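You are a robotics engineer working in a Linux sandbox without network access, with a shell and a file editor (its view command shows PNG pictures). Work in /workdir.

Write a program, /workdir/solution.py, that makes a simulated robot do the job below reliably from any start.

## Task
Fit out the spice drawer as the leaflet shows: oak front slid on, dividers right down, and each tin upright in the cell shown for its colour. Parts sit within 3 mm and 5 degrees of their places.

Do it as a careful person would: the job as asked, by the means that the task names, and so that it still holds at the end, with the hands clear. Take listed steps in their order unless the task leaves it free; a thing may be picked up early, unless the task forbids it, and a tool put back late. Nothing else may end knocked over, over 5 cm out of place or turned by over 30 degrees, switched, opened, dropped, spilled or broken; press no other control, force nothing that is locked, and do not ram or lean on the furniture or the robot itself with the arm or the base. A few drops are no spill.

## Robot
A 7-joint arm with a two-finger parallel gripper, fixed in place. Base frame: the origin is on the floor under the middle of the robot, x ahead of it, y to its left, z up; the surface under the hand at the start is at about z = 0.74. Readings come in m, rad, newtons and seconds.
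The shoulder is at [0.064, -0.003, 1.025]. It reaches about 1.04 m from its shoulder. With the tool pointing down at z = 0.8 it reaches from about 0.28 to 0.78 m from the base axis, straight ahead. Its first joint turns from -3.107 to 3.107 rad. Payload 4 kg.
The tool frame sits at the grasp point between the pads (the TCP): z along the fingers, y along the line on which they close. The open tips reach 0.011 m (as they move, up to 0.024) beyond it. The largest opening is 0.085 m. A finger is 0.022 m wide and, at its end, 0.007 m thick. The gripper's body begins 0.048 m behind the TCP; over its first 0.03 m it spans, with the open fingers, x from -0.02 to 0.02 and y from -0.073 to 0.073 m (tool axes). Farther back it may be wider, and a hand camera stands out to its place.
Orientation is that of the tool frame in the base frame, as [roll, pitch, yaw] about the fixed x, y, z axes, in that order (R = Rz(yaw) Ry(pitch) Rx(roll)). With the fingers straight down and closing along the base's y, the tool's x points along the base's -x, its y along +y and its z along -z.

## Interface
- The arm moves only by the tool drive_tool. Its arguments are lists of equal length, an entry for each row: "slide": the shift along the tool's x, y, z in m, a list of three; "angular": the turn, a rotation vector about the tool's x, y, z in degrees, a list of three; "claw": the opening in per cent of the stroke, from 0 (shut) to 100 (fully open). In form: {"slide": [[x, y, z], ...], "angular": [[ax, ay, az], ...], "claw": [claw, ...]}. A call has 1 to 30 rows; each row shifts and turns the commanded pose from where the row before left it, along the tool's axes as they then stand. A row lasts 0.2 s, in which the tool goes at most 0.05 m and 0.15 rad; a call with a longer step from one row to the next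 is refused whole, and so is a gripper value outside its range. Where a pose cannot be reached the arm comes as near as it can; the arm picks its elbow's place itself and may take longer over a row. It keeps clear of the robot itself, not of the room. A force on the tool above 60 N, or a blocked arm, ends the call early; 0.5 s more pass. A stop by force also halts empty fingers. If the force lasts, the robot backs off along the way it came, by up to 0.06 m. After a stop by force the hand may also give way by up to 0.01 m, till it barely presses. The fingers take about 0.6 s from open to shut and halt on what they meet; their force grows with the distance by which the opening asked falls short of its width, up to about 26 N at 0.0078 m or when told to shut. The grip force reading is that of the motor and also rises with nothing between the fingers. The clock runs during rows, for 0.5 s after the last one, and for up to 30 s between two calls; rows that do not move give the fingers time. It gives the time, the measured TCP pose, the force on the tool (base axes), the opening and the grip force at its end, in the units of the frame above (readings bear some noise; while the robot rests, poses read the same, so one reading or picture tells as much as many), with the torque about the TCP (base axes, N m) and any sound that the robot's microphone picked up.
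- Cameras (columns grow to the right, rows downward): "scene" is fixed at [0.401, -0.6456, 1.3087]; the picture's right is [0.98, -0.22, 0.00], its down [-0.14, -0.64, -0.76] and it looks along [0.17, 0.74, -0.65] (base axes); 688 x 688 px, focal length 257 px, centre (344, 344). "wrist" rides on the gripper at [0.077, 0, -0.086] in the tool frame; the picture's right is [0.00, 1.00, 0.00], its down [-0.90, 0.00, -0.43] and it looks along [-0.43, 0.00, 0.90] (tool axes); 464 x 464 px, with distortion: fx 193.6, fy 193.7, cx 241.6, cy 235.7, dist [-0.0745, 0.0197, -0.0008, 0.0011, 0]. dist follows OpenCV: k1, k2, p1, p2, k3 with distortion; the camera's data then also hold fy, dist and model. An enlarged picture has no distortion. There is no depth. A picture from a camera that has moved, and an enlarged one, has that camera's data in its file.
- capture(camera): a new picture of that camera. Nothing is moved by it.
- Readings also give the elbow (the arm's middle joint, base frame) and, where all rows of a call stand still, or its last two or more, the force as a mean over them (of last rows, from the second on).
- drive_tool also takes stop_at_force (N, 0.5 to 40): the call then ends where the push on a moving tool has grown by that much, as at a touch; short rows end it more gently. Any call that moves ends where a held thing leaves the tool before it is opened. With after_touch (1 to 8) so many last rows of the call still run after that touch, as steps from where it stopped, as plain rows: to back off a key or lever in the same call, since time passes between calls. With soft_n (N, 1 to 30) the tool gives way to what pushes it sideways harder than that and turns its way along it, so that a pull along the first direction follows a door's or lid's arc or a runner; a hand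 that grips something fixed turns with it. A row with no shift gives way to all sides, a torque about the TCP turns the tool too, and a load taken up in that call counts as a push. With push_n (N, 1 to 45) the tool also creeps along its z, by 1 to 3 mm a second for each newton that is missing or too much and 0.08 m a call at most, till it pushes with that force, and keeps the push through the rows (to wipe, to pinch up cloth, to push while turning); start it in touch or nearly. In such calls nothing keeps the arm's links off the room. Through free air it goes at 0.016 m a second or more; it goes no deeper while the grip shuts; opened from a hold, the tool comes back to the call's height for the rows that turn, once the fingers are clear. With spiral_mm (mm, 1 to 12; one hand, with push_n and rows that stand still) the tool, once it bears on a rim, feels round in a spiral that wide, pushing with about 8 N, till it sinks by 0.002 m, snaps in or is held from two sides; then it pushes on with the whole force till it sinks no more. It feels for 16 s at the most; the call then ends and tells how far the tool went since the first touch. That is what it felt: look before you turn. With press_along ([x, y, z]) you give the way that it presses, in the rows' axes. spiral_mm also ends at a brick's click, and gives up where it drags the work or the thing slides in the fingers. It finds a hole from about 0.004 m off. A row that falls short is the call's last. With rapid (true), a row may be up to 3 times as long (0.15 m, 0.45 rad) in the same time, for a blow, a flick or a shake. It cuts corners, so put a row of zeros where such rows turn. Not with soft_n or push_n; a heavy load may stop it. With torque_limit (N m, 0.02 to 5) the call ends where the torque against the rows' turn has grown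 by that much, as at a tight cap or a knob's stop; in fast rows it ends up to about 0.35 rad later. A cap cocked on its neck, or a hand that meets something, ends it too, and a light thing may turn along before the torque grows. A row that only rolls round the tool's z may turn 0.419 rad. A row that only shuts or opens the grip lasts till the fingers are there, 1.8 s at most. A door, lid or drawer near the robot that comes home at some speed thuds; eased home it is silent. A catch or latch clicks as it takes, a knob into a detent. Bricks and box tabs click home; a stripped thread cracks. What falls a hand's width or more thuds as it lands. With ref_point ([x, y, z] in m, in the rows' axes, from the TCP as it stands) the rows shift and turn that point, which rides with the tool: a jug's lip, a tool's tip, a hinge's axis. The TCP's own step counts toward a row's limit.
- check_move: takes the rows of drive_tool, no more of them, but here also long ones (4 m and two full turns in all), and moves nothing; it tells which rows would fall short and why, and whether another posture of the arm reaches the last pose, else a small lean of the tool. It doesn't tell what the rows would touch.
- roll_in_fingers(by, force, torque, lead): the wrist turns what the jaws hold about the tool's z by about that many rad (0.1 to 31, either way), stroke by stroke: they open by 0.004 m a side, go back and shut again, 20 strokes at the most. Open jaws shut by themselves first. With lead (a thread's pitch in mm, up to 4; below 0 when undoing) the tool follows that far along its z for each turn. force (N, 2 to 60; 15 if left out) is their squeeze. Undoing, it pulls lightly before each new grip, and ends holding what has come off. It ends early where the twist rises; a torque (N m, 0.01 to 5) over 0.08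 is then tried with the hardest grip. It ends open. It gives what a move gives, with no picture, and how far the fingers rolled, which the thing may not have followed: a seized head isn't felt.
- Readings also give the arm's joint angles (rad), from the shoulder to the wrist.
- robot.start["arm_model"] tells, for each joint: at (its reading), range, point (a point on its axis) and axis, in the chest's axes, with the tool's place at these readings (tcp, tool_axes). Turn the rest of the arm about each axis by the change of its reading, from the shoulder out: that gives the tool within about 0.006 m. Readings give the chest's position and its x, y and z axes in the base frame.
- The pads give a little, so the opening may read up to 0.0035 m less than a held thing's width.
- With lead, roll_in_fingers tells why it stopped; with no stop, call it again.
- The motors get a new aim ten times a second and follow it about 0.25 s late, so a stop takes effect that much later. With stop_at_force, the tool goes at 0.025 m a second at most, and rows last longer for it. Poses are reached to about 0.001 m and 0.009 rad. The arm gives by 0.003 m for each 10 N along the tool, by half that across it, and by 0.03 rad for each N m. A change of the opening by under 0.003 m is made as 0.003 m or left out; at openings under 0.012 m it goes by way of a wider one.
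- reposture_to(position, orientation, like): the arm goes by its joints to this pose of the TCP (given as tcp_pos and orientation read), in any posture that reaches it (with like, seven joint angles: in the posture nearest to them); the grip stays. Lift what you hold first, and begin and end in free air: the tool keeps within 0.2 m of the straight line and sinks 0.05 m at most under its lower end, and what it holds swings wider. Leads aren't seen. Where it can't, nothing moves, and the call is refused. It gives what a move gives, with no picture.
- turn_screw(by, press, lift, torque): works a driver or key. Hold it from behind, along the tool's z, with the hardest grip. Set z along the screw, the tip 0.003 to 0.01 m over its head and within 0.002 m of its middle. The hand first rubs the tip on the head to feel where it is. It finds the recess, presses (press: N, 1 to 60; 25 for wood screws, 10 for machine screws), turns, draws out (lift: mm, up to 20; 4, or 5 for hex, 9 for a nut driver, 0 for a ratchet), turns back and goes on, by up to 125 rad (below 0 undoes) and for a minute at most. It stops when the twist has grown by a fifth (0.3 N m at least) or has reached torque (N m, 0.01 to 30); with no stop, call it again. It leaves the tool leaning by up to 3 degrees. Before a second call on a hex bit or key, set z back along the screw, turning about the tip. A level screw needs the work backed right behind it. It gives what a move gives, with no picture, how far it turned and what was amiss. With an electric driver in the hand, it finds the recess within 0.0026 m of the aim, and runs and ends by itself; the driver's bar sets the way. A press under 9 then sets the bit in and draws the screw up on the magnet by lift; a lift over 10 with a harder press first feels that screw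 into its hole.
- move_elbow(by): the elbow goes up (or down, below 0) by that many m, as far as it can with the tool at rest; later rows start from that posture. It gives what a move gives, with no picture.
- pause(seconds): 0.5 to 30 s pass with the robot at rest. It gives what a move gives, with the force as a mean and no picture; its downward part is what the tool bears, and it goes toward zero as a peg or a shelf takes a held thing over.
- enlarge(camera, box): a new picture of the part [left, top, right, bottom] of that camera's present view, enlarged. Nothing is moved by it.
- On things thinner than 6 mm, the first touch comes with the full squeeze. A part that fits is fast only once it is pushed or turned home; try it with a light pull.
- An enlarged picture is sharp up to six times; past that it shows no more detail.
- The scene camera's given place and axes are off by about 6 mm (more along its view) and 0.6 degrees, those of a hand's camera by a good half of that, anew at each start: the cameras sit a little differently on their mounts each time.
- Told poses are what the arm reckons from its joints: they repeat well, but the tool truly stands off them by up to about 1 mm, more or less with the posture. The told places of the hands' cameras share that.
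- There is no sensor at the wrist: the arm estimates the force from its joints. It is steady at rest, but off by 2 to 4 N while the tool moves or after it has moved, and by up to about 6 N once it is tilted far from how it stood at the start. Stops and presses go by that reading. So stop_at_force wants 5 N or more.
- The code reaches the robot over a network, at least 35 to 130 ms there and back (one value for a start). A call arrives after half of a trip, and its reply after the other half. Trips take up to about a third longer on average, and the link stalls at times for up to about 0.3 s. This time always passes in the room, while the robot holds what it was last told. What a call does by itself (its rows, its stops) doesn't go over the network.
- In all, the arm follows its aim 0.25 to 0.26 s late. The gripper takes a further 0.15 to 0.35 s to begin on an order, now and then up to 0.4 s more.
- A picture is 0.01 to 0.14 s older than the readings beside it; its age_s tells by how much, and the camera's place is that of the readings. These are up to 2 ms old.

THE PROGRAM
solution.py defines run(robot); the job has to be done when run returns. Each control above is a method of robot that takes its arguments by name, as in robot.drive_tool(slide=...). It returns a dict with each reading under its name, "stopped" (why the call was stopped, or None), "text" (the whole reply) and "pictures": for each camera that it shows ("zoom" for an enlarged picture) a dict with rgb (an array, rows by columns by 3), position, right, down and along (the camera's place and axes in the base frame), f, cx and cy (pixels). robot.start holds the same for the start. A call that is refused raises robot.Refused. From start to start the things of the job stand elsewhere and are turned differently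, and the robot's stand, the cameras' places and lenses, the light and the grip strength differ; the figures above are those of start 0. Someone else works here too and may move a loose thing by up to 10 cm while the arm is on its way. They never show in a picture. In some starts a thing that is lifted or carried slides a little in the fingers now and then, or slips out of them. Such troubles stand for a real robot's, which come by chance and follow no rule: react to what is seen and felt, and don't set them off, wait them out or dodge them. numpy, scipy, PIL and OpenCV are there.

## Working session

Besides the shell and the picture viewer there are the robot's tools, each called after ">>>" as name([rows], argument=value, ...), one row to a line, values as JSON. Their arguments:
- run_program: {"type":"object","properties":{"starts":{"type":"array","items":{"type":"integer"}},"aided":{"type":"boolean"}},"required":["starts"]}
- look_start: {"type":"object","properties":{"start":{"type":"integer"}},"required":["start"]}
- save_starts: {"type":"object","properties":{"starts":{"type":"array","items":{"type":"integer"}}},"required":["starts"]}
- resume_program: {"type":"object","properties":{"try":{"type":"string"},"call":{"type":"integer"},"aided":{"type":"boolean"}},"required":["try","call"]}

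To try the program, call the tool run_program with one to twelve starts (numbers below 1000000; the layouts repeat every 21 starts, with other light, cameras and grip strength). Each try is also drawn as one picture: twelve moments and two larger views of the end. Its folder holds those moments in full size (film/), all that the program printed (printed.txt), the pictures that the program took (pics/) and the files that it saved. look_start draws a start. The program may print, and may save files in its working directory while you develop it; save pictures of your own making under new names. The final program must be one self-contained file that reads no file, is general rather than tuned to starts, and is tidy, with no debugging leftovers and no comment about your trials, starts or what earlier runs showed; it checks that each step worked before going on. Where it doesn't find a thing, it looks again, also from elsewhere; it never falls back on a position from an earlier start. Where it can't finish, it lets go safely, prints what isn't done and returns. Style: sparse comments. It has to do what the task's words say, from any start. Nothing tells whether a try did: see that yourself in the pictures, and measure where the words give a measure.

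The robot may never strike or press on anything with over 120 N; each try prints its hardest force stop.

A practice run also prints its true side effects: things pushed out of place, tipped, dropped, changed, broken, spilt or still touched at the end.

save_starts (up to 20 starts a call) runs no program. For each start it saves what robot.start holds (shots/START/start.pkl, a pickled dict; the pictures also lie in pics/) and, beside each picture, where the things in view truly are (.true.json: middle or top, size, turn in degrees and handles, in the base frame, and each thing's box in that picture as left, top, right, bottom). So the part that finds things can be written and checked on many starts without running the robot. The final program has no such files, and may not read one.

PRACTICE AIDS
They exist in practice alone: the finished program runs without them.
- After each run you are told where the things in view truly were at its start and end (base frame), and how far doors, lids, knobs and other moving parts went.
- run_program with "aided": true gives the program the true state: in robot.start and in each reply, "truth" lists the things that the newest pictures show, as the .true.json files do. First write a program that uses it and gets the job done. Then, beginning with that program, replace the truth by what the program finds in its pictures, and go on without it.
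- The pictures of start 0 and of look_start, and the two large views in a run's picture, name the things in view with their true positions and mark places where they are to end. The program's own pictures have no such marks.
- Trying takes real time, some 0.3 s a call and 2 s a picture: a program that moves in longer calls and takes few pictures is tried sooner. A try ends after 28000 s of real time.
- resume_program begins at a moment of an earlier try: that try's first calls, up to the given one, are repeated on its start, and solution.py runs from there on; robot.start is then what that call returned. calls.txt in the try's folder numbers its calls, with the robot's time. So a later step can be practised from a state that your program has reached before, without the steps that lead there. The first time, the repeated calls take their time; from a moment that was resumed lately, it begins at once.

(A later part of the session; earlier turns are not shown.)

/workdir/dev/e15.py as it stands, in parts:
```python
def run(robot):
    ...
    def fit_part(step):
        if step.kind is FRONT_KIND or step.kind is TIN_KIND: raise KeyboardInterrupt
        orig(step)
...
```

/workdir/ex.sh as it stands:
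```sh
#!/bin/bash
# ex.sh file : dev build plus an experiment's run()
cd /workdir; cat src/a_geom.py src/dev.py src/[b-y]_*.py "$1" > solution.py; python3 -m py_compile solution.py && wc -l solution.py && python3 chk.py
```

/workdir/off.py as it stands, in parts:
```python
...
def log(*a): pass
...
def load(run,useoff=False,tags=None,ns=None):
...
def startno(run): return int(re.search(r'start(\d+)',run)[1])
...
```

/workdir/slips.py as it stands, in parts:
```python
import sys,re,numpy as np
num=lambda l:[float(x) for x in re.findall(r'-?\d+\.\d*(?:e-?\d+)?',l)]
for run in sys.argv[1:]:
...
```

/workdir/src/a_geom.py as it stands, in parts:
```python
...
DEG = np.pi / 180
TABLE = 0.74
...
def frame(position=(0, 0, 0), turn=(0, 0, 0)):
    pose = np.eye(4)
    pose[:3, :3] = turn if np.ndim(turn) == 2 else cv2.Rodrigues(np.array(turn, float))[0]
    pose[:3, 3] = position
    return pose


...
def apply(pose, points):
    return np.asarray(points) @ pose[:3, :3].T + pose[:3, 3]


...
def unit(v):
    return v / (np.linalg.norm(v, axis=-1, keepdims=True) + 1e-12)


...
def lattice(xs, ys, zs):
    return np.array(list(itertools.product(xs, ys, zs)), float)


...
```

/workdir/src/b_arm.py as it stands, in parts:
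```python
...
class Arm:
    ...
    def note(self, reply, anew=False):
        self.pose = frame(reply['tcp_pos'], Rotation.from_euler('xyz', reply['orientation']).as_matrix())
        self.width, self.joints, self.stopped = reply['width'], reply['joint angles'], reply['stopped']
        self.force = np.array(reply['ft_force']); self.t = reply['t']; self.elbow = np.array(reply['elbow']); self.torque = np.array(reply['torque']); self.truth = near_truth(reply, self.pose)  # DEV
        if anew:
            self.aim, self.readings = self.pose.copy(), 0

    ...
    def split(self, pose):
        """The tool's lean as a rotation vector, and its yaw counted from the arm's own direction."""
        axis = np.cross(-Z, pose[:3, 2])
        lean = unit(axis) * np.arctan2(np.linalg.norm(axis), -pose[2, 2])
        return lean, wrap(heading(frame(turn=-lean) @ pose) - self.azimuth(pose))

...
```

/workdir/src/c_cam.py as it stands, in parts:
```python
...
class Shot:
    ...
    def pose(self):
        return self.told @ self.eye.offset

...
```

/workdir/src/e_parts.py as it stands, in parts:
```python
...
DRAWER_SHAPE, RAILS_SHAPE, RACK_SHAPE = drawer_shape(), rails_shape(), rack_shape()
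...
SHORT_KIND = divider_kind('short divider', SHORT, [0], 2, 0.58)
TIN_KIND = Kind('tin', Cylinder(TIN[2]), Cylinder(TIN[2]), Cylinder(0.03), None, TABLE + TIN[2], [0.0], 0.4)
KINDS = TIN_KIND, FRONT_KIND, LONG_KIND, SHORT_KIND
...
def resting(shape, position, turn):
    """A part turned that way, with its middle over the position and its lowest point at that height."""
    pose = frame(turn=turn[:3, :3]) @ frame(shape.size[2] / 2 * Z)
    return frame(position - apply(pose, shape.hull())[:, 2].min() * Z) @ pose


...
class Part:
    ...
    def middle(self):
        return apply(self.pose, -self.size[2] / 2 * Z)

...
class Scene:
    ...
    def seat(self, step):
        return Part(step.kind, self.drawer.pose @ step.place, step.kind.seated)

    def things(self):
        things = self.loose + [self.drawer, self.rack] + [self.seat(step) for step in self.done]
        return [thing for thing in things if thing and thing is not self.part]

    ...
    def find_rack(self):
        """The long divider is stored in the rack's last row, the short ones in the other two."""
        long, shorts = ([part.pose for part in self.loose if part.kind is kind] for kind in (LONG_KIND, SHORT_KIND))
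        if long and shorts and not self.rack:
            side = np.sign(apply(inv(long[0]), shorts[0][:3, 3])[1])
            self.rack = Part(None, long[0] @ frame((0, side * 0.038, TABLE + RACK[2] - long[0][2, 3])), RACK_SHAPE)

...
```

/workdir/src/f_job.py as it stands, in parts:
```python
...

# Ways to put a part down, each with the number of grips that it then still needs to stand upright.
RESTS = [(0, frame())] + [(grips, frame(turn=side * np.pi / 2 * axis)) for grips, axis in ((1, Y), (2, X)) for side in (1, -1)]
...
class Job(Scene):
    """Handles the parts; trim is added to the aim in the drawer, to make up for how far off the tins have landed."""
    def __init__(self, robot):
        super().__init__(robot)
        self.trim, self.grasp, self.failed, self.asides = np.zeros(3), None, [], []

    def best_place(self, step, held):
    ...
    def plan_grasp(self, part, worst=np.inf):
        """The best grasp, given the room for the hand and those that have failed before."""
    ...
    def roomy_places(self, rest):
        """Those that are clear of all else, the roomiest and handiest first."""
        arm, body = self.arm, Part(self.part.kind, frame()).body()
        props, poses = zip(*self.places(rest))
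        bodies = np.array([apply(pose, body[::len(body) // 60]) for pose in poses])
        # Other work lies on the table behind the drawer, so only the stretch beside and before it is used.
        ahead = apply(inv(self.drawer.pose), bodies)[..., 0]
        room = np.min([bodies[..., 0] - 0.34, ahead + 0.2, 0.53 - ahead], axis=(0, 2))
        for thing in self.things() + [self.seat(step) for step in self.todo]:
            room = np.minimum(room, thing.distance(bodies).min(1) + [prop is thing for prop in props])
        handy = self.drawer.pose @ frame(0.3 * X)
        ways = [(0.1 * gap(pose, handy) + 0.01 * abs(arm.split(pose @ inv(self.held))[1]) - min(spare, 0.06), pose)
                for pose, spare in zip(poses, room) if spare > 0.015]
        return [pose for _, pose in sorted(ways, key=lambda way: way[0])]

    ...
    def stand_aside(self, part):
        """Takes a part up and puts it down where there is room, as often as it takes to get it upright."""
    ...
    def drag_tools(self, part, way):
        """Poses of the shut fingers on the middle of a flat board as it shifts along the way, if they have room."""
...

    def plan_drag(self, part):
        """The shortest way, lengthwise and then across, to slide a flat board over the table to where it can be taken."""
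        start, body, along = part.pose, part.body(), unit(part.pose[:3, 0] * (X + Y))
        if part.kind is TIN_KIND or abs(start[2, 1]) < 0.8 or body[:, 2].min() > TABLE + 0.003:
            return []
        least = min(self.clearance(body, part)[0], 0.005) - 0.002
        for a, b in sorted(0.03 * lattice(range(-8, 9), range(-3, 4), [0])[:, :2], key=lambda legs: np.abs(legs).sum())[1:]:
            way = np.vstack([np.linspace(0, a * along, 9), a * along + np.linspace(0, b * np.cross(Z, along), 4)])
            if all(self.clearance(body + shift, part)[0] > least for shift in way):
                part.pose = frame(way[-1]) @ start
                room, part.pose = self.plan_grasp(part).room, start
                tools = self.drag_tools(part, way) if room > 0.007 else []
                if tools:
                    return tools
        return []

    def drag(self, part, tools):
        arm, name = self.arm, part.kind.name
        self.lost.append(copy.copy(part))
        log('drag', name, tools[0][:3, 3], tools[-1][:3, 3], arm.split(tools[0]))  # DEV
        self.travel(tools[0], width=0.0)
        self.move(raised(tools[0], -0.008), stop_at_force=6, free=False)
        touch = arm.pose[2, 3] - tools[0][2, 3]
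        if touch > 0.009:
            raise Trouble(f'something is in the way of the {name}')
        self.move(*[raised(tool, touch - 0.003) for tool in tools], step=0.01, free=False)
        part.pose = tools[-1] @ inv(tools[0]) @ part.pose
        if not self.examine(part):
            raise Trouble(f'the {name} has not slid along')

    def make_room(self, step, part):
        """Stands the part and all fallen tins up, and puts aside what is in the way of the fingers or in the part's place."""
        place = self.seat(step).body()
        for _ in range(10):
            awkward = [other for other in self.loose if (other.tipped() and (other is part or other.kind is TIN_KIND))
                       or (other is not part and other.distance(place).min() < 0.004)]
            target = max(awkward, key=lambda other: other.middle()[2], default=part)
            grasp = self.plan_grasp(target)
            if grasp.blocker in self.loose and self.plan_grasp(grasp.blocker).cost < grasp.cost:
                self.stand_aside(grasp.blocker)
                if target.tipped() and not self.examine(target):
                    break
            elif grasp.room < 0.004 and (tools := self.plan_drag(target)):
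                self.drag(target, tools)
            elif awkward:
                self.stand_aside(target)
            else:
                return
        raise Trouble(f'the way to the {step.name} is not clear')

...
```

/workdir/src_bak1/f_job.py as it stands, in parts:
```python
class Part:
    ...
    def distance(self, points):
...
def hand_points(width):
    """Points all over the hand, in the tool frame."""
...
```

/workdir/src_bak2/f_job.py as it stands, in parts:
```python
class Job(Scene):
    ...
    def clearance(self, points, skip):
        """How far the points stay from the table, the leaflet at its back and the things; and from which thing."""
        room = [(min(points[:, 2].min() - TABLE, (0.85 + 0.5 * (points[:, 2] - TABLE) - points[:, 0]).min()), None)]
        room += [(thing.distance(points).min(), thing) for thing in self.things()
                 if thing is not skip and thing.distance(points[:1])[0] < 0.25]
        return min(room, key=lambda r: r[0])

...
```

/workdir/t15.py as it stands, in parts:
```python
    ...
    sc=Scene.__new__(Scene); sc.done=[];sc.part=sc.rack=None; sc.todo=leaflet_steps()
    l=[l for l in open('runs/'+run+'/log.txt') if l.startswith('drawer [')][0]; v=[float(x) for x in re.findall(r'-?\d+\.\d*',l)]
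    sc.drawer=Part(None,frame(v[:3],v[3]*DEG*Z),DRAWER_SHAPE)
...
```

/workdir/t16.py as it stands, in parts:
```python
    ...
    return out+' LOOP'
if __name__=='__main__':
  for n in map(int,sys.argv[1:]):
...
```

```bash
cd /workdir && for s in 107 63 64 68; do echo "#### $s"; grep -n -E "^(drag|grasp short|TROUBLE|near|aside)" runs/041_start$s/log.txt | cut -c1-200 | tail -22; done
```

```text
#### 107
260:grasp short divider 0.0 [ 0.7117 -0.0966  0.7927] yaw 90 lean [ 0.  0. -0.] 0.006 0.022 pad [0.    0.    3.921]
291:grasp short divider 0.0 [ 0.7499 -0.0958  0.7928] yaw 90 lean [ 0. -0.  0.] 0.006 0.022 pad [0.    0.    3.921]
298:grasp short divider 0.0 [ 0.7496 -0.0968  0.7928] yaw 90 lean [ 0. -0.  0.] 0.006 0.022 pad [0.    0.    3.921]
343:aside [ 0.61  -0.39   0.825] 0.0 lean (array([-0.,  0.,  0.]), np.float64(0.09326210970174387))
359:near tin [ 0.6077 -0.3901  0.7835] -30 0 support 0.52 square 0.49 None
370:near short divider [0.6638 0.0399 0.7423] -90 90 support 0.64 square 0.60 0.88
386:aside [ 0.575 -0.495  0.825] 0.0 lean (array([-0.,  0.,  0.]), np.float64(-0.01966780562297732))
402:near tin [ 0.5754 -0.4952  0.7832] -45 0 support 0.62 square 0.59 None
413:near short divider [0.6639 0.0398 0.7429] -90 91 support 0.54 square 0.53 0.87
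415:drag short divider [0.6639 0.0398 0.7697] [0.6637 0.2198 0.7697] (array([-0., -0.,  0.]), np.float64(-0.06482985253072027))
428:near short divider [0.6652 0.2184 0.7429] 90 90 support 0.52 square 0.49 0.55
430:grasp short divider 12.05 [0.6649 0.2674 0.7648] yaw 90 lean [-22.499  -0.173   0.   ] 0.044 0.055999999999999994 pad [ 49.481 -21.765 -22.   ]
437:aside [ 0.378 -0.145  0.743] 90.0 lean (array([-0.3927, -0.    ,  0.    ]), np.float64(1.8418595407332425))
454:near short divider [ 0.4001 -0.1452  0.7427] -90 90 support 0.46 square 0.47 0.65
456:grasp short divider 6.96 [ 0.4001 -0.1531  0.7644] yaw -90 lean [-37.5    -0.087   0.   ] 0.044 0.055999999999999994 pad [  7.872  21.419 -22.   ]
463:aside [ 0.4413 -0.4226  0.8004] 90.0 lean (array([ 0.2063, -0.7697,  0.    ]), np.float64(-1.9922922506887573))
479:near short divider [ 0.4482 -0.4427  0.8004] -163 90 support 0.50 square 0.12 0.35
481:grasp short divider 1.64 [ 0.4557 -0.4302  0.8718] yaw -67 lean [-45.582  -5.163   0.   ] 0.006 0.026000000000000002 pad [-72.193  -0.    -12.156]
488:aside [ 0.4   -0.145  0.784] 0.0 lean (array([-0.7854, -0.    ,  0.    ]), np.float64(1.78149578415485))
505:near short divider [ 0.3999 -0.1445  0.7617] 90 0 support 0.57 square 0.55 0.62
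507:grasp short divider 0.0 [ 0.3999 -0.1444  0.7879] yaw 90 lean [ 0.  0. -0.] 0.006 0.022 pad [0.    0.    3.921]
514:grasp short divider 0.0 [ 0.3996 -0.1452  0.7879] yaw 90 lean [ 0.  0. -0.] 0.006 0.022 pad [0.    0.    3.921]
#### 63
553:grasp short divider 26.23 [ 0.6717 -0.1266  0.7654] yaw -88 lean [37.206  5.446 -0.   ] 0.044 0.055999999999999994 pad [-52.128 -21.419 -22.   ]
556:TROUBLE 822.2 something is in the way of the short divider
587:near short divider [ 0.6664 -0.0744  0.743 ] 94 92 support 0.48 square 0.49 0.57
598:near short divider [ 0.6665 -0.0753  0.7428] 94 91 support 0.52 square 0.52 0.73
612:grasp short divider 26.54 [ 0.6715 -0.1271  0.7654] yaw 92 lean [37.221  5.338 -0.   ] 0.044 0.055999999999999994 pad [-52.128 -21.419 -22.   ]
615:TROUBLE 931.2 something is in the way of the short divider
646:near short divider [ 0.6665 -0.0749  0.743 ] 94 88 support 0.52 square 0.50 0.6
657:near short divider [ 0.6666 -0.0753  0.743 ] 94 91 support 0.51 square 0.50 0.67
671:grasp short divider 26.65 [ 0.6713 -0.1231  0.7653] yaw -86 lean [14.743  4.055 -0.   ] 0.044 0.049999999999999996 pad [-48.03  -21.316 -22.   ]
674:TROUBLE 1043.3 something is in the way of the short divider
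715:near short divider [ 0.6666 -0.0748  0.7423] 94 90 support 0.48 square 0.46 0.64
726:near short divider [ 0.6666 -0.0749  0.743 ] 94 91 support 0.52 square 0.52 0.57
740:grasp short divider 26.6 [ 0.6714 -0.1228  0.7653] yaw 94 lean [14.738  4.074 -0.   ] 0.044 0.049999999999999996 pad [-48.03  -21.316 -22.   ]
743:TROUBLE 1160.1 something is in the way of the short divider
784:near short divider [ 0.6667 -0.075   0.743 ] 94 89 support 0.45 square 0.45 0.61
795:near short divider [ 0.6663 -0.0754  0.7428] -86 90 support 0.58 square 0.56 0.59
809:grasp short divider 27.04 [ 0.6708 -0.1199  0.7632] yaw -86 lean [-0.228  2.991  0.   ] 0.044 0.049999999999999996 pad [ 45.     19.208 -22.   ]
812:TROUBLE 1286.6 something is in the way of the short divider
853:near short divider [ 0.6668 -0.0752  0.7423] 94 92 support 0.51 square 0.50 0.67
865:near short divider [ 0.6664 -0.075   0.7433] 94 91 support 0.55 square 0.53 0.6
879:grasp short divider 27.17 [ 0.6707 -0.1199  0.7632] yaw 94 lean [-0.224  2.992  0.   ] 0.044 0.049999999999999996 pad [-45.    -19.208 -22.   ]
882:TROUBLE 1413.9 something is in the way of the short divider
#### 64
300:grasp short divider 31.56 [ 0.6641 -0.041   0.7645] yaw -90 lean [ 7.491  3.013 -0.   ] 0.044 0.055999999999999994 pad [-16.528 -20.458 -22.   ]
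303:TROUBLE 421.5 something is in the way of the short divider
334:near short divider [ 0.6633 -0.0245  0.742 ] 90 89 support 0.45 square 0.46 0.77
345:near short divider [ 0.663  -0.0245  0.7421] 90 90 support 0.44 square 0.38 0.81
359:grasp short divider 31.71 [ 0.664  -0.041   0.7645] yaw 90 lean [ 7.495  3.005 -0.   ] 0.044 0.055999999999999994 pad [-16.528 -20.458 -22.   ]
362:TROUBLE 526.5 something is in the way of the short divider
393:near short divider [ 0.662  -0.0246  0.7442] -91 90 support 0.44 square 0.42 0.69
404:near short divider [ 0.6631 -0.0247  0.7422] -90 91 support 0.43 square 0.39 0.76
418:grasp short divider 31.63 [ 0.6642 -0.071   0.7645] yaw -90 lean [ 7.495  3.005 -0.   ] 0.044 0.055999999999999994 pad [ 46.528  20.458 -22.   ]
421:TROUBLE 636.2 something is in the way of the short divider
452:near short divider [ 0.6633 -0.0244  0.7419] -90 89 support 0.44 square 0.43 0.76
463:near short divider [ 0.6631 -0.0246  0.7424] -90 91 support 0.42 square 0.39 0.82
477:grasp short divider 31.65 [ 0.6642 -0.071   0.7645] yaw 90 lean [ 7.495  3.004 -0.   ] 0.044 0.055999999999999994 pad [ 46.528  20.458 -22.   ]
480:TROUBLE 744.7 something is in the way of the short divider
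511:near short divider [ 0.6633 -0.0247  0.742 ] -90 90 support 0.41 square 0.41 0.73
522:near short divider [ 0.663  -0.0245  0.7421] -90 91 support 0.43 square 0.37 0.81
536:grasp short divider 31.87 [ 0.6639 -0.011   0.7645] yaw -90 lean [ 7.497  3.    -0.   ] 0.044 0.055999999999999994 pad [-13.472  20.458 -22.   ]
539:TROUBLE 853.0 something is in the way of the short divider
570:near short divider [ 0.6634 -0.0247  0.7423] -90 87 support 0.48 square 0.46 0.78
581:near short divider [ 0.6631 -0.0245  0.742 ] -90 90 support 0.43 square 0.38 0.83
595:grasp short divider 31.81 [ 0.6639 -0.0095  0.7632] yaw 90 lean [-0.004  3.     0.   ] 0.044 0.055999999999999994 pad [-15.     19.208 -22.   ]
598:TROUBLE 960.5 something is in the way of the short divider
#### 68
299:grasp short divider 25.98 [ 0.6726 -0.1977  0.7645] yaw -86 lean [ 7.263  3.527 -0.   ] 0.044 0.049999999999999996 pad [-46.528 -20.458 -22.   ]
302:TROUBLE 397.7 something is in the way of the short divider
333:near short divider [ 0.6678 -0.1509  0.7431] 94 89 support 0.55 square 0.55 0.85
344:near short divider [ 0.668  -0.1513  0.7423] 94 91 support 0.50 square 0.49 0.89
358:grasp short divider 26.25 [ 0.6723 -0.1963  0.7632] yaw 94 lean [-0.211  2.993  0.   ] 0.044 0.049999999999999996 pad [-45.    -19.208 -22.   ]
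361:TROUBLE 491.9 something is in the way of the short divider
392:near short divider [ 0.6681 -0.1508  0.743 ] 94 89 support 0.56 square 0.56 0.91
403:near short divider [ 0.668  -0.1512  0.7426] -86 91 support 0.50 square 0.50 0.87
417:grasp short divider 26.61 [ 0.6724 -0.1992  0.7653] yaw 93 lean [14.769  3.957 -0.   ] 0.044 0.049999999999999996 pad [ 48.03   21.316 -22.   ]
420:TROUBLE 591.6 something is in the way of the short divider
461:near short divider [ 0.668  -0.1508  0.7433] -86 88 support 0.56 square 0.55 0.9
473:near short divider [ 0.6682 -0.1512  0.7423] 94 91 support 0.53 square 0.53 0.87
487:grasp short divider 27.17 [ 0.6724 -0.1962  0.7632] yaw -86 lean [-0.205  2.993  0.   ] 0.044 0.049999999999999996 pad [-45.    -19.208 -22.   ]
490:TROUBLE 707.9 something is in the way of the short divider
542:near short divider [ 0.6679 -0.1507  0.7432] 94 89 support 0.56 square 0.54 0.89
554:near short divider [ 0.6681 -0.1512  0.7423] 94 91 support 0.52 square 0.50 0.86
568:grasp short divider 27.19 [ 0.6704 -0.1678  0.7645] yaw -86 lean [ 7.278  3.498 -0.   ] 0.044 0.049999999999999996 pad [-16.528 -20.458 -22.   ]
571:TROUBLE 847.2 something is in the way of the short divider
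612:near short divider [ 0.6681 -0.1509  0.7436] 94 87 support 0.59 square 0.58 0.88
623:near short divider [ 0.668  -0.1512  0.7427] -86 92 support 0.48 square 0.46 0.89
637:grasp short divider 27.25 [ 0.6722 -0.1961  0.7632] yaw 94 lean [-0.206  2.993  0.   ] 0.044 0.049999999999999996 pad [ 45.     19.208 -22.   ]
640:TROUBLE 960.1 something is in the way of the short divider
```

```bash
cd /workdir && cat off.py; grep -n -E "^(  part|drawer \[)" runs/041_start63/log.txt | tail -14; ls runs/041_start63; ls shots/0
```

```text
"""offline helpers: rebuild Shots from a run folder"""
import pickle,glob,json,sys,re,time,types,os
import numpy as np,cv2
from PIL import Image
exec(''.join(open(f).read() for f in ['src/a_geom.py']+sorted(glob.glob('src/[b-y]_*.py'))))
np.set_printoptions(precision=4,suppress=True,linewidth=220)
def log(*a): pass
def tag(*a): pass
def load(run,useoff=False,tags=None,ns=None):
    R=[];f=open(run+'/shots.pkl','rb')
    while 1:
        try:R.append(pickle.load(f))
        except EOFError:break
    fs=[p for p in sorted(glob.glob(run+'/pics/*zoom.png'),key=lambda p:int(os.path.basename(p).split('_')[0]))]
    fs=fs[len(fs)-len(R):]
    eye=types.SimpleNamespace(mount=R[0]['mount'],offset=R[-1]['offset'].copy() if useoff else np.eye(4))
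    out=[]
    for r,p in zip(R,fs):
        if tags and not any(r['tag'].startswith(t) for t in tags): continue
        if ns and r['n'] not in ns: continue
        r['rgb']=np.array(Image.open(p).convert('RGB')); s=Shot(r,eye,r['width']); s.tag=r['tag']; s.n=r['n']; s.path=p; s.rec=r; out.append(s)
    return out,eye
def truth(start):
    T={}
    for c in('scene','wrist'):
        for t in json.load(open(f'shots/{start%21}/pics/000_{c}.true.json'))['things']: T[t['name'],tuple(t['centre'])]=t
    return list(T.values())
def startno(run): return int(re.search(r'start(\d+)',run)[1])
def overlay(s,items,sc=1,mask=True):
    im=cv2.resize(s.rgb.astype(np.uint8),None,fx=sc,fy=sc,interpolation=cv2.INTER_CUBIC)
    if mask:
        cs,_=cv2.findContours(cv2.resize(s.free,None,fx=sc,fy=sc),cv2.RETR_LIST,cv2.CHAIN_APPROX_SIMPLE); cv2.drawContours(im,cs,-1,(0,255,255),1)
    for shape,pose in items:
        for u in project_edges(s,shape,pose)[2]: cv2.circle(im,(int((u[0]+.5)*sc),int((u[1]+.5)*sc)),1,(0,0,255),-1 )
    cv2.putText(im,f'{s.n} {s.tag}',(3,14),0,.5,(0,255,255),1)
    return im
def mont(ims,cols,out='m.png',sz=None):
    if sz: ims=[cv2.resize(i,(sz,sz),interpolation=cv2.INTER_AREA) for i in ims]
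    ims=list(ims)
    while len(ims)%cols: ims.append(ims[0]*0)
    Image.fromarray(np.vstack([np.hstack(ims[i:i+cols]) for i in range(0,len(ims),cols)])).save(out)
807:  part oak front [ 0.7506 -0.3149  0.8322] 103.6 0 
808:  part short divider [ 0.6444 -0.0767  0.743 ] -85.6 90 
867:  part tin [ 0.4199 -0.2757  0.8251] -0.0 0 turmeric
868:  part tin [0.5939 0.1483 0.8249] -0.0 0 mace
869:  part tin [ 0.6345 -0.3026  0.8251] 0.0 0 ginger
870:  part tin [ 0.5964 -0.3956  0.8252] 0.0 0 nutmeg
871:  part tin [0.7458 0.2705 0.8248] -0.0 0 poppy seed
872:  part tin [ 0.5273 -0.2834  0.8251] -0.0 0 juniper
873:  part tin [0.5651 0.2548 0.825 ] -0.0 0 cloves
874:  part tin [0.3879 0.1653 0.8249] 0.0 0 paprika
875:  part tin [0.7094 0.1749 0.8249] -0.0 0 thyme
876:  part tin [0.505  0.1663 0.825 ] -0.0 0 cinnamon
877:  part oak front [ 0.7508 -0.3143  0.8321] 103.7 0 
878:  part short divider [ 0.6444 -0.0768  0.743 ] 94.3 90 
calls.txt
film
film.png
log.txt
pics
printed.txt
shots.pkl
solution.py
pics
start.pkl
```

View /workdir/runs/041_start63/film.png

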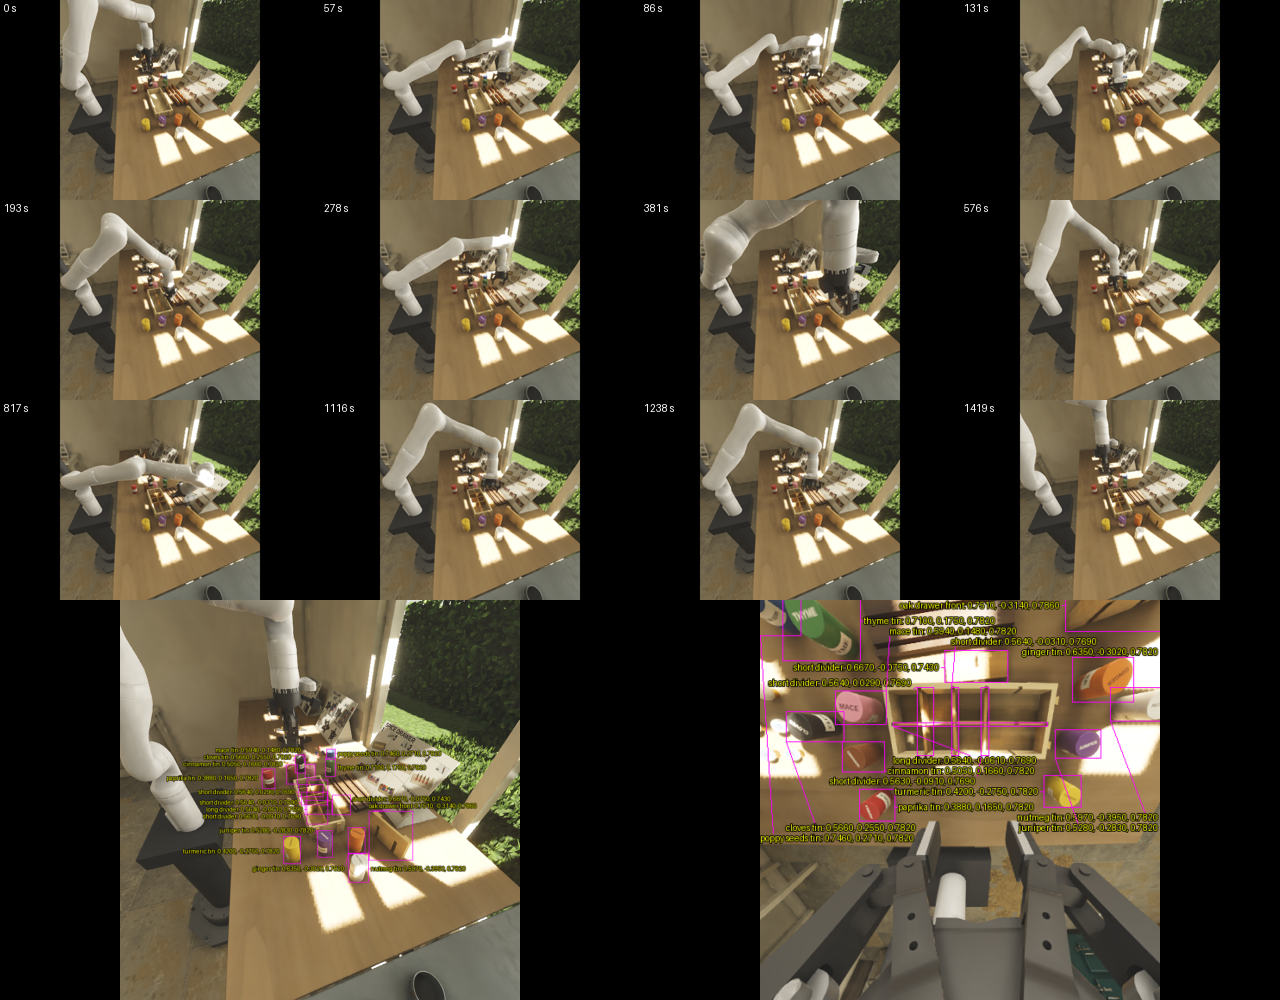

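```bash
cd /workdir && cp -r src src_bak8 && python3 - <<'E'
import re
p='src/f_job.py'; s=open(p).read()
a=s.index("    def plan_drag(self, part):"); b=s.index("    def drag(self, part, tools):")
s=s[:a]+'''    def plan_drag(self, part):
        """For a flat board that the drawer or the rack hems in: a way, lengthwise and then across, to where it can be taken."""
        start, body, along = part.pose, part.body(), unit(part.pose[:3, 0] * (X + Y))
        bare, drags = copy.copy(self), []
        bare.loose = []
        if (part.kind is TIN_KIND or abs(start[2, 1]) < 0.8 or body[:, 2].min() > TABLE + 0.003
                or bare.plan_grasp(part).room > 0.004):
            return None
        least = min(bare.clearance(body)[0], 0.005) - 0.002
        for a, b in sorted(0.03 * lattice(range(-9, 10), range(-3, 4), [0])[:, :2], key=lambda legs: np.abs(legs).sum())[1:]:
            way = np.vstack([np.linspace(0, a * along, 9), a * along + np.linspace(0, b * np.cross(Z, along), 4)])
            if len(drags) < 20 and all(bare.clearance(body + shift)[0] > least for shift in way):
                ghosts = [Part(part.kind, frame(shift) @ start) for shift in way]
                grasp, tools = bare.plan_grasp(ghosts[-1]), bare.drag_tools(part, way)
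                if tools and grasp.room > 0.007:
                    swept = np.vstack([ghost.body() for ghost in ghosts] + [apply(tool, hand_points(0.0)) for tool in tools]
                                      + [apply(grasp.tool, hand_points(grasp.opening))])
                    blockers = [other for other in self.loose if other is not part and other.distance(swept).min() < 0.006]
                    drags.append(Drag(tools, ghosts, blockers))
        return min(drags, key=lambda drag: len(drag.blockers), default=None)

'''+s[b:]
s=s.replace('''            if grasp.blocker in self.loose and self.plan_grasp(grasp.blocker).cost < grasp.cost:
''','''            drag = self.plan_drag(target) if grasp.room < 0.004 else None
            self.reserved = drag.ghosts if drag else []
            if drag and drag.blockers:
                self.stand_aside(min(drag.blockers, key=lambda other: self.plan_grasp(other).cost))
            elif drag:
                self.drag(target, drag.tools)
            elif grasp.blocker in self.loose and self.plan_grasp(grasp.blocker).cost < grasp.cost:
''')
s=s.replace('''            elif grasp.room < 0.004 and (tools := self.plan_drag(target)):
                self.drag(target, tools)
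''','')
s=s.replace('''# Ways to put a part down,''','''# The tool's poses along the way, the part as it passes them, and the parts that have to make way.
Drag = namedtuple('Drag', 'tools ghosts blockers')

# Ways to put a part down,''')
s=s.replace('''        self.trim, self.grasp, self.failed, self.asides = np.zeros(3), None, [], []
''','''        self.trim, self.grasp = np.zeros(3), None
        self.failed, self.asides, self.reserved = [], [], []
''')
s=s.replace("for thing in self.things() + [self.seat(step) for step in self.todo]:","for thing in self.things() + self.reserved + [self.seat(step) for step in self.todo]:")
open(p,'w').write(s)
E
cat > t26.py <<'E'
from off import *
import ast
class R:
    Refused=Exception
def mk(run):
    st=pickle.load(open(f'shots/{startno(run)%21}/start.pkl','rb'))
    r=R(); r.start=st
    g=globals(); g['near_truth']=lambda *a:''
    job=Job(r)
    L=open(run+'/log.txt').read().split('\n')
    num=lambda l:[float(x) for x in re.findall(r'-?\d+\.\d*(?:e-?\d+)?',l)]
    d=num([l for l in L if l.startswith('drawer [')][-1]); 
    job.drawer=Part(None,frame(d[:3],(d[3]+(180 if d[3]>0 else 0))*DEG*Z),DRAWER_SHAPE)
    parts=[l for l in L if l.startswith('  part')]
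    K={k.name:k for k in KINDS}
    def P(l):
        n=l[7:l.index('[')].strip(); v=num(l); return Part(K[n],frame(v[:3],v[3]*DEG*Z))
    job.loose=[P(l) for l in parts[:16]]; job.find_rack()
    job.loose=[P(l) for l in parts[-12:-1]]
    v=num([l for l in L if l.startswith('near short')][-1]); h=int([l for l in L if l.startswith('near short')][-1].split(']')[1].split()[0])
    part=Part(SHORT_KIND,resting(SHORT_KIND.whole,np.r_[v[:2],TABLE],frame(turn=h*DEG*Z)@frame(turn=np.pi/2*X)),SHORT_KIND.whole)
    job.loose.append(part); job.done=job.todo[1:5]; job.todo=job.todo[5:]
    return job,part
if __name__=='__main__':
  for run in sys.argv[1:]:
    job,part=mk(run); t=time.time(); d=job.plan_drag(part)
    print(run,part.middle(),round(time.time()-t,1), d and (d.ghosts[-1].middle(),[(b.kind.name,b.pose[:2,3]) for b in d.blockers]))
E
python3 t26.py runs/041_start63 runs/041_start64 runs/041_start68
```

```text
Traceback (most recent call last):
  File "/workdir/t26.py", line 26, in <module>
    job,part=mk(run); t=time.time(); d=job.plan_drag(part)
             ~~^^^^^
  File "/workdir/t26.py", line 9, in mk
    job=Job(r)
  File "<string>", line 1156, in __init__
  File "<string>", line 822, in __init__
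  File "<string>", line 154, in __init__
  File "<string>", line 159, in note
NameError: name 'near_truth' is not defined
```

```bash
cd /workdir && echo "def near_truth(*a): return ''" >> off.py && python3 t26.py runs/041_start63 runs/041_start64 runs/041_start68
```

```text
runs/041_start63 [ 0.6664 -0.075   0.743 ] 28.5 (array([ 0.6748, -0.1947,  0.743 ]), [('oak front', array([ 0.7508, -0.3143]))])
runs/041_start64 [ 0.6631 -0.0245  0.743 ] 30.2 (array([ 0.6631, -0.1445,  0.743 ]), [('tin', array([ 0.7034, -0.1613])), ('oak front', array([ 0.7209, -0.2933]))])
runs/041_start68 [ 0.668  -0.1512  0.743 ] 22.6 (array([ 0.7362, -0.2667,  0.743 ]), [('tin', array([ 0.6859, -0.3154])), ('oak front', array([ 0.7555, -0.3763]))])
```

```bash
cd /workdir && sed -i 's/if len(drags) < 20 and/if len(drags) < 12 and/' src/f_job.py && sed -i '/job.todo = job.todo\[1:6\]/d; s/if step.kind is FRONT_KIND or step.kind is TIN_KIND: raise/if step.kind is TIN_KIND: raise/' dev/e15.py && ./ex.sh dev/e15.py
```

```text
1723 solution.py
unused: []
```

>>> run_program(starts=[63,64,68,70])

```text
start 63: the program ran to its end; ended at 677 s after 281 calls; force stops 0; side effects: none; picture: runs/042_start63/film.png
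truly, at the start (base frame, m): oak drawer front middle [0.751, -0.314, 0.786], turned 14.0 degrees; long divider middle [0.785, -0.006, 0.767], turned -85.0 degrees; short divider middle [0.715, -0.088, 0.767], turned -85.0 degrees; short divider middle [0.703, 0.063, 0.767], turned -85.0 degrees; short divider middle [0.753, -0.085, 0.767], turned -85.0 degrees; short divider middle [0.741, 0.066, 0.767], turned -85.0 degrees; cinnamon tin middle [0.505, 0.166, 0.782], turned -154.0 degrees; paprika tin middle [0.388, 0.165, 0.782], turned 8.0 degrees; turmeric tin middle [0.42, -0.275, 0.782], turned -114.0 degrees; thyme tin middle [0.71, 0.175, 0.782], turned -78.0 degrees; cloves tin middle [0.566, 0.255, 0.782], turned 50.0 degrees; ginger tin middle [0.635, -0.302, 0.782], turned 130.0 degrees; poppy seeds tin middle [0.746, 0.271, 0.782], turned -94.0 degrees; mace tin middle [0.594, 0.148, 0.782], turned -100.0 degrees; nutmeg tin middle [0.597, -0.395, 0.782], turned -82.0 degrees; juniper tin middle [0.528, -0.283, 0.782], turned -68.0 degrees
truly, at the end (base frame, m): oak drawer front middle [0.567, -0.228, 0.787], turned -90.0 degrees; long divider middle [0.567, -0.061, 0.769], turned 90.0 degrees; short divider middle [0.567, -0.151, 0.769], turned 0.0 degrees; short divider middle [0.567, 0.03, 0.769], turned 180.0 degrees; short divider middle [0.567, -0.031, 0.769], turned -180.0 degrees; short divider middle [0.566, -0.091, 0.769], turned -180.0 degrees; paprika tin middle [0.388, 0.165, 0.782], turned 8.0 degrees; turmeric tin middle [0.42, -0.275, 0.782], turned -114.0 degrees; thyme tin middle [0.71, 0.175, 0.782], turned -78.0 degrees; ginger tin middle [0.635, -0.302, 0.782], turned 130.0 degrees; poppy seeds tin middle [0.746, 0.271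, 0.782], turned -94.0 degrees; mace tin middle [0.594, 0.148, 0.782], turned -100.0 degrees; nutmeg tin middle [0.597, -0.395, 0.782], turned -82.0 degrees; juniper tin middle [0.528, -0.283, 0.782], turned -68.0 degrees; spice drawer box middle [0.567, -0.064, 0.769], turned -90.0 degrees; slotted divider stand middle [0.747, -0.009, 0.749], turned -85.0 degrees
short divider 1: dropped on purpose

start 64: the program ran to its end; ended at 1023 s after 333 calls; force stops 0; side effects: none; picture: runs/042_start64/film.png
truly, at the start (base frame, m): oak drawer front middle [0.721, -0.293, 0.786], turned -35.0 degrees; long divider middle [0.786, 0.022, 0.767], turned -95.0 degrees; short divider middle [0.703, -0.046, 0.767], turned -95.0 degrees; short divider middle [0.718, 0.105, 0.767], turned -95.0 degrees; short divider middle [0.741, -0.05, 0.767], turned -95.0 degrees; short divider middle [0.755, 0.102, 0.767], turned -95.0 degrees; cinnamon tin middle [0.639, 0.317, 0.782], turned -157.0 degrees; paprika tin middle [0.412, 0.111, 0.782], turned 94.0 degrees; turmeric tin middle [0.403, -0.364, 0.782], turned -152.0 degrees; thyme tin middle [0.698, 0.233, 0.782], turned -60.0 degrees; cloves tin middle [0.517, 0.221, 0.782], turned -60.0 degrees; ginger tin middle [0.703, -0.161, 0.782], turned -151.0 degrees; poppy seeds tin middle [0.768, 0.318, 0.782], turned -139.0 degrees; mace tin middle [0.613, 0.213, 0.782], turned -81.0 degrees; nutmeg tin middle [0.551, -0.28, 0.782], turned -40.0 degrees; juniper tin middle [0.44, -0.218, 0.782], turned -62.0 degrees
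truly, at the end (base frame, m): oak drawer front middle [0.571, -0.175, 0.787], turned -90.0 degrees; long divider middle [0.572, -0.008, 0.769], turned 90.0 degrees; short divider middle [0.662, -0.025, 0.743], turned -89.0 degrees; short divider middle [0.572, 0.082, 0.769], turned 180.0 degrees; short divider middle [0.572, -0.038, 0.769], turned 180.0 degrees; short divider middle [0.572, 0.022, 0.769], turned 179.0 degrees; cinnamon tin middle [0.639, 0.317, 0.782], turned -157.0 degrees; paprika tin middle [0.412, 0.111, 0.782], turned 94.0 degrees; turmeric tin middle [0.403, -0.364, 0.782], turned -152.0 degrees; thyme tin middle [0.698, 0.233, 0.782], turned -60.0 degrees; cloves tin middle [0.517, 0.221, 0.782], turned -60.0 degrees; ginger tin middle [0.703, -0.161, 0.782], turned -151.0 degrees; poppy seeds tin middle [0.768, 0.318, 0.782], turned -139.0 degrees; mace tin middle [0.613, 0.213, 0.782], turned -81.0 degrees; nutmeg tin middle [0.551, -0.28, 0.782], turned -40.0 degrees; juniper tin middle [0.44, -0.218, 0.782], turned -62.0 degrees
short divider 1: dropped on purpose
short divider 4: something is in the way of the short divider
short divider 4: something is in the way of the short divider
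short divider 4: something is in the way of the short divider
short divider 4: something is in the way of the short divider
short divider 4: something is in the way of the short divider
short divider 4: something is in the way of the short divider
Not done: short divider 4, cinnamon tin, paprika tin, turmeric tin, thyme tin, cloves tin, ginger tin, poppy seed tin, mace tin, nutmeg tin, juniper tin

start 68: the program ran to its end; ended at 677 s after 274 calls; force stops 0; side effects: none; picture: runs/042_start68/film.png
truly, at the start (base frame, m): oak drawer front middle [0.757, -0.377, 0.786], turned -4.0 degrees; long divider middle [0.774, -0.068, 0.767], turned -79.0 degrees; short divider middle [0.715, -0.157, 0.767], turned -79.0 degrees; short divider middle [0.685, -0.008, 0.767], turned -79.0 degrees; short divider middle [0.752, -0.15, 0.767], turned -79.0 degrees; short divider middle [0.722, -0.001, 0.767], turned -79.0 degrees; cinnamon tin middle [0.634, 0.244, 0.782], turned -95.0 degrees; paprika tin middle [0.395, 0.049, 0.782], turned -102.0 degrees; turmeric tin middle [0.491, -0.484, 0.782], turned -70.0 degrees; thyme tin middle [0.743, 0.135, 0.782], turned -82.0 degrees; cloves tin middle [0.564, 0.212, 0.782], turned -87.0 degrees; ginger tin middle [0.687, -0.316, 0.782], turned -126.0 degrees; poppy seeds tin middle [0.713, 0.226, 0.782], turned -77.0 degrees; mace tin middle [0.632, 0.127, 0.782], turned -87.0 degrees; nutmeg tin middle [0.694, -0.397, 0.782], turned -82.0 degrees; juniper tin middle [0.491, -0.405, 0.782], turned -87.0 degrees
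truly, at the end (base frame, m): oak drawer front middle [0.567, -0.277, 0.787], turned -90.0 degrees; long divider middle [0.567, -0.109, 0.769], turned 90.0 degrees; short divider middle [0.567, -0.139, 0.769], turned 180.0 degrees; short divider middle [0.566, -0.079, 0.769], turned 180.0 degrees; short divider middle [0.567, -0.2, 0.769], turned 0.0 degrees; short divider middle [0.567, -0.019, 0.769], turned 180.0 degrees; paprika tin middle [0.395, 0.049, 0.782], turned -102.0 degrees; turmeric tin middle [0.491, -0.484, 0.782], turned -70.0 degrees; thyme tin middle [0.743, 0.135, 0.782], turned -82.0 degrees; ginger tin middle [0.61, -0.461, 0.782], turned -145.0 degrees; poppy seeds tin middle [0.713, 0.226, 0.782], turned -77.0 degrees; nutmeg tin middle [0.694, -0.397, 0.782], turned -82.0 degrees; juniper tin middle [0.491, -0.405, 0.782], turned -87.0 degrees; spice drawer box middle [0.567, -0.113, 0.769], turned -90.0 degrees; slotted divider stand middle [0.737, -0.074, 0.749], turned -78.0 degrees; leaflet middle [0.927, -0.11, 0.873], turned -90.0 degrees
short divider 1: dropped on purpose

start 70: the program ran to its end; ended at 1508 s after 556 calls; force stops 0; side effects: none; picture: runs/042_start70/film.png
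truly, at the start (base frame, m): oak drawer front middle [0.698, -0.365, 0.786], turned 13.0 degrees; long divider middle [0.793, -0.048, 0.767], turned -91.0 degrees; short divider middle [0.716, -0.122, 0.767], turned -91.0 degrees; short divider middle [0.719, 0.03, 0.767], turned -91.0 degrees; short divider middle [0.754, -0.123, 0.767], turned -91.0 degrees; short divider middle [0.757, 0.029, 0.767], turned -91.0 degrees; cinnamon tin middle [0.614, 0.286, 0.782], turned -131.0 degrees; paprika tin middle [0.52, 0.169, 0.782], turned -74.0 degrees; turmeric tin middle [0.43, -0.26, 0.782], turned -96.0 degrees; thyme tin middle [0.708, 0.159, 0.782], turned -66.0 degrees; cloves tin middle [0.431, 0.187, 0.782], turned 85.0 degrees; ginger tin middle [0.628, -0.302, 0.782], turned -100.0 degrees; poppy seeds tin middle [0.71, 0.257, 0.782], turned -122.0 degrees; mace tin middle [0.62, 0.165, 0.782], turned -84.0 degrees; nutmeg tin middle [0.484, -0.418, 0.782], turned 26.0 degrees; juniper tin middle [0.506, -0.302, 0.782], turned -27.0 degrees
truly, at the end (base frame, m): oak drawer front middle [0.564, -0.231, 0.787], turned -91.0 degrees; long divider middle [0.565, -0.064, 0.769], turned 90.0 degrees; short divider middle [0.565, -0.154, 0.769], turned 0.0 degrees; short divider middle [0.565, 0.026, 0.769], turned 179.0 degrees; short divider middle [0.566, -0.034, 0.769], turned 180.0 degrees; short divider middle [0.565, -0.094, 0.769], turned 180.0 degrees; cinnamon tin middle [0.614, 0.286, 0.782], turned -131.0 degrees; turmeric tin middle [0.43, -0.26, 0.782], turned -96.0 degrees; thyme tin middle [0.542, -0.496, 0.782], turned -124.0 degrees; cloves tin middle [0.431, 0.187, 0.782], turned 85.0 degrees; ginger tin middle [0.628, -0.302, 0.782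], turned -100.0 degrees; poppy seeds tin middle [0.612, -0.426, 0.782], turned 172.0 degrees; mace tin middle [0.62, 0.165, 0.782], turned -84.0 degrees; nutmeg tin middle [0.484, -0.418, 0.782], turned 26.0 degrees; juniper tin middle [0.506, -0.302, 0.782], turned -27.0 degrees; spice drawer box middle [0.565, -0.067, 0.769], turned -90.0 degrees
oak front: the oak front slipped out of the fingers
short divider 1: dropped on purpose
short divider 4: the short divider does not stand yet
short divider 4: the short divider slipped out of the fingers
```

```bash
cd /workdir && for s in 63 70; do echo "#### $s"; grep -n -E "^(drag|grasp short|TROUBLE|near|aside)" runs/042_start$s/log.txt | cut -c1-170 | awk '/TROUBLE.*purpose/{f=1} f' | tail -42; done; grep -n -E "^(near|grasp|drawer)" runs/042_start64/log.txt | tail -8; sed -i 's/job.done=job.todo\[1:5\]/job.done=job.todo[0:5]/; s/parts\[-12:-1\]/parts[-11:-1]/' t26.py; python3 t26.py runs/042_start64
```

```text
#### 63
178:TROUBLE 207.5 dropped on purpose
239:near short divider [ 0.6688 -0.0768  0.7452] -86 87 support 0.47 square 0.49 0.51
251:near short divider [ 0.6689 -0.0759  0.7438] -86 92 support 0.52 square 0.53 0.67
267:grasp short divider 0.0 [0.7029 0.0623 0.793 ] yaw 94 lean [ 0. -0.  0.] 0.006 0.022 pad [0.    0.    3.921]
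274:grasp short divider 0.0 [0.703  0.0623 0.793 ] yaw 94 lean [-0.  0.  0.] 0.006 0.022 pad [0.    0.    3.921]
305:grasp short divider 0.0 [ 0.753  -0.0861  0.7932] yaw 94 lean [ 0. -0.  0.] 0.006 0.022 pad [0.    0.    3.921]
312:grasp short divider 0.0 [ 0.7525 -0.086   0.7932] yaw 95 lean [ 0. -0.  0.] 0.006 0.022 pad [0.    0.    3.921]
343:grasp short divider 0.0 [0.7407 0.0655 0.793 ] yaw 94 lean [ 0. -0.  0.] 0.006 0.022 pad [0.    0.    3.921]
350:grasp short divider 0.0 [0.7407 0.0653 0.793 ] yaw 94 lean [ 0.  0. -0.] 0.006 0.022 pad [0.    0.    3.921]
381:drag short divider [ 0.6687 -0.0759  0.7697] [ 0.7404 -0.2207  0.7697] (array([-0., -0.,  0.]), np.float64(0.20378258539949723))
394:near short divider [ 0.7402 -0.2207  0.743 ] -85 91 support 0.50 square 0.49 0.69
396:grasp short divider 6.96 [ 0.7409 -0.2286  0.7644] yaw -85 lean [-37.344  -3.421   0.   ] 0.044 0.055999999999999994 pad [  7.872  21.419 -22.   ]
403:aside [ 0.5579 -0.3924  0.8004] 90.0 lean (array([ 0.3984, -0.6901,  0.    ]), np.float64(-1.9067009372879604))
419:near short divider [ 0.57   -0.4109  0.7997] 30 90 support 0.55 square 0.16 0.27
421:grasp short divider 1.62 [ 0.5738 -0.3974  0.8712] yaw -51 lean [-41.77  -17.773   0.   ] 0.006 0.026000000000000002 pad [ 72.193   0.    -12.156]
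428:aside [ 0.47  -0.425  0.784] 0.0 lean (array([ 0.5554, -0.5554,  0.    ]), np.float64(-1.43073144036503))
444:near short divider [ 0.4693 -0.4263  0.7632] 45 0 support 0.44 square 0.42 0.51
446:grasp short divider 0.0 [ 0.4694 -0.4264  0.7879] yaw 45 lean [-0. -0.  0.] 0.006 0.022 pad [0.    0.    3.921]
453:grasp short divider 0.0 [ 0.4693 -0.4259  0.7879] yaw 45 lean [-0. -0.  0.] 0.006 0.022 pad [0.    0.    3.921]
#### 70
387:TROUBLE 541.3 dropped on purpose
447:near short divider [ 0.6695 -0.1067  0.7437] 89 89 support 0.54 square 0.55 0.76
459:near short divider [ 0.6696 -0.1067  0.742 ] 89 91 support 0.66 square 0.59 0.81
475:grasp short divider 0.0 [0.7188 0.0284 0.7928] yaw 89 lean [-0. -0.  0.] 0.006 0.022 pad [0.    0.    3.921]
482:grasp short divider 0.0 [0.7186 0.0286 0.7928] yaw 89 lean [ 0. -0.  0.] 0.006 0.022 pad [0.    0.    3.921]
513:grasp short divider 0.0 [ 0.7535 -0.124   0.7923] yaw 89 lean [-0. -0.  0.] 0.006 0.022 pad [0.    0.    3.921]
520:grasp short divider 0.0 [ 0.7534 -0.1239  0.7923] yaw 89 lean [-0. -0.  0.] 0.006 0.022 pad [0.    0.    3.921]
551:grasp short divider 0.0 [0.7569 0.0278 0.7927] yaw 89 lean [-0. -0.  0.] 0.006 0.022 pad [0.    0.    3.921]
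558:grasp short divider 0.0 [0.7565 0.0279 0.7926] yaw 89 lean [-0. -0.  0.] 0.006 0.022 pad [0.    0.    3.921]
603:aside [ 0.61  -0.425  0.825] 0.0 lean (array([-0.,  0.,  0.]), np.float64(-0.12751037444616609))
619:near tin [ 0.6114 -0.4266  0.7826] -45 0 support 0.68 square 0.67 None
635:aside [ 0.54  -0.495  0.825] 0.0 lean (array([-0.,  0.,  0.]), np.float64(0.015299630096163863))
651:near tin [ 0.5412 -0.4962  0.7827] 0 0 support 0.60 square 0.60 None
653:drag short divider [ 0.6695 -0.1066  0.7697] [0.7342 0.1623 0.7697] (array([-0.,  0.,  0.]), np.float64(0.15558847690741917))
667:near short divider [0.7362 0.1632 0.7418] 89 91 support 0.65 square 0.55 0.85
669:grasp short divider 6.98 [0.7361 0.1711 0.7644] yaw 89 lean [37.492 -0.781  0.   ] 0.044 0.055999999999999994 pad [  7.872 -21.419 -22.   ]
676:aside [ 0.4042 -0.2904  0.8004] 90.0 lean (array([ 0.2063, -0.7697,  0.    ]), np.float64(-2.165229004401187))
693:near short divider [ 0.3978 -0.2693  0.8033] -174 91 support 0.25 square 0.14 0.27
695:TROUBLE 1072.6 the short divider does not stand yet
735:near short divider [ 0.4027 -0.2696  0.7992] -148 92 support 0.33 square 0.16 0.35
747:near short divider [ 0.3987 -0.2685  0.7996] -165 90 support 0.52 square 0.14 0.33
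760:grasp short divider 1.55 [ 0.4115 -0.2738  0.8628] yaw -82 lean [34.153 17.848 -0.   ] 0.006 0.026000000000000002 pad [-64.174   0.    -13.525]
767:aside [ 0.715 -0.285  0.784] 0.0 lean (array([-0.9163,  0.    ,  0.    ]), np.float64(-1.246169714039459))
783:near short divider [ 0.7152 -0.2845  0.7624] 90 0 support 0.60 square 0.60 0.41
785:grasp short divider 0.27 [ 0.7152 -0.2825  0.7892] yaw -90 lean [-8.    -0.029  0.   ] 0.006 0.022 pad [-1.937  0.     5.219]
792:grasp short divider 0.23 [ 0.7155 -0.2824  0.7892] yaw 90 lean [-8.    -0.022  0.   ] 0.006 0.022 pad [1.937 0.    5.219]
799:TROUBLE 1239.0 the short divider slipped out of the fingers
850:near short divider [ 0.6993 -0.2846  0.7443] 91 86 support 0.54 square 0.52 0.74
862:near short divider [ 0.6997 -0.2848  0.742 ] 91 90 support 0.62 square 0.57 0.85
875:grasp short divider 12.8 [ 0.6999 -0.2327  0.7654] yaw -87 lean [-37.553   1.928   0.   ] 0.044 0.055999999999999994 pad [ 52.128 -21.419 -22.   ]
882:aside [ 0.5886 -0.2994  0.8004] 90.0 lean (array([ 0.3984, -0.6901,  0.    ]), np.float64(-2.0635306291157947))
898:near short divider [ 0.6    -0.3181  0.7999] 27 90 support 0.52 square 0.15 0.38
900:grasp short divider 1.49 [ 0.6047 -0.3046  0.8622] yaw -53 lean [-43.556 -14.139   0.   ] 0.006 0.026000000000000002 pad [ 63.193   0.    -12.156]
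907:aside [ 0.4   -0.11   0.784] 0.0 lean (array([-0.7854, -0.    ,  0.    ]), np.float64(1.7037529695619114))
924:near short divider [ 0.399  -0.1093  0.762 ] 90 1 support 0.59 square 0.60 0.45
926:grasp short divider 0.0 [ 0.3991 -0.1093  0.7879] yaw 90 lean [ 0.  0. -0.] 0.006 0.022 pad [0.    0.    3.921]
933:grasp short divider 0.0 [ 0.3992 -0.1095  0.7879] yaw 90 lean [ 0.  0. -0.] 0.006 0.022 pad [0.    0.    3.921]
540:drawer far [ 0.5719 -0.0085  0.7982] 0.6
553:near short divider [ 0.6623 -0.0258  0.7417] -89 91 support 0.46 square 0.42 0.77
564:near short divider [ 0.6622 -0.0256  0.7423] 91 90 support 0.45 square 0.40 0.82
577:grasp short divider 32.77 [ 0.6638 -0.069   0.7645] yaw -89 lean [-7.55   2.862  0.   ] 0.044 0.049999999999999996 pad [-43.472 -20.458 -22.   ]
607:drawer far [ 0.5718 -0.0085  0.7979] 0.62
610:near short divider [ 0.662  -0.0256  0.7426] 91 89 support 0.43 square 0.43 0.76
621:near short divider [ 0.6624 -0.0255  0.7426] 91 91 support 0.42 square 0.40 0.81
634:grasp short divider 32.44 [ 0.6642 -0.069   0.7645] yaw 91 lean [-7.554  2.851  0.   ] 0.044 0.049999999999999996 pad [-43.472 -20.458 -22.   ]
runs/042_start64 [ 0.6624 -0.0255  0.743 ] 47.0 (array([0.6882, 0.215 , 0.743 ]), [('tin', array([0.6126, 0.2122])), ('tin', array([0.6985, 0.232 ]))])
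```

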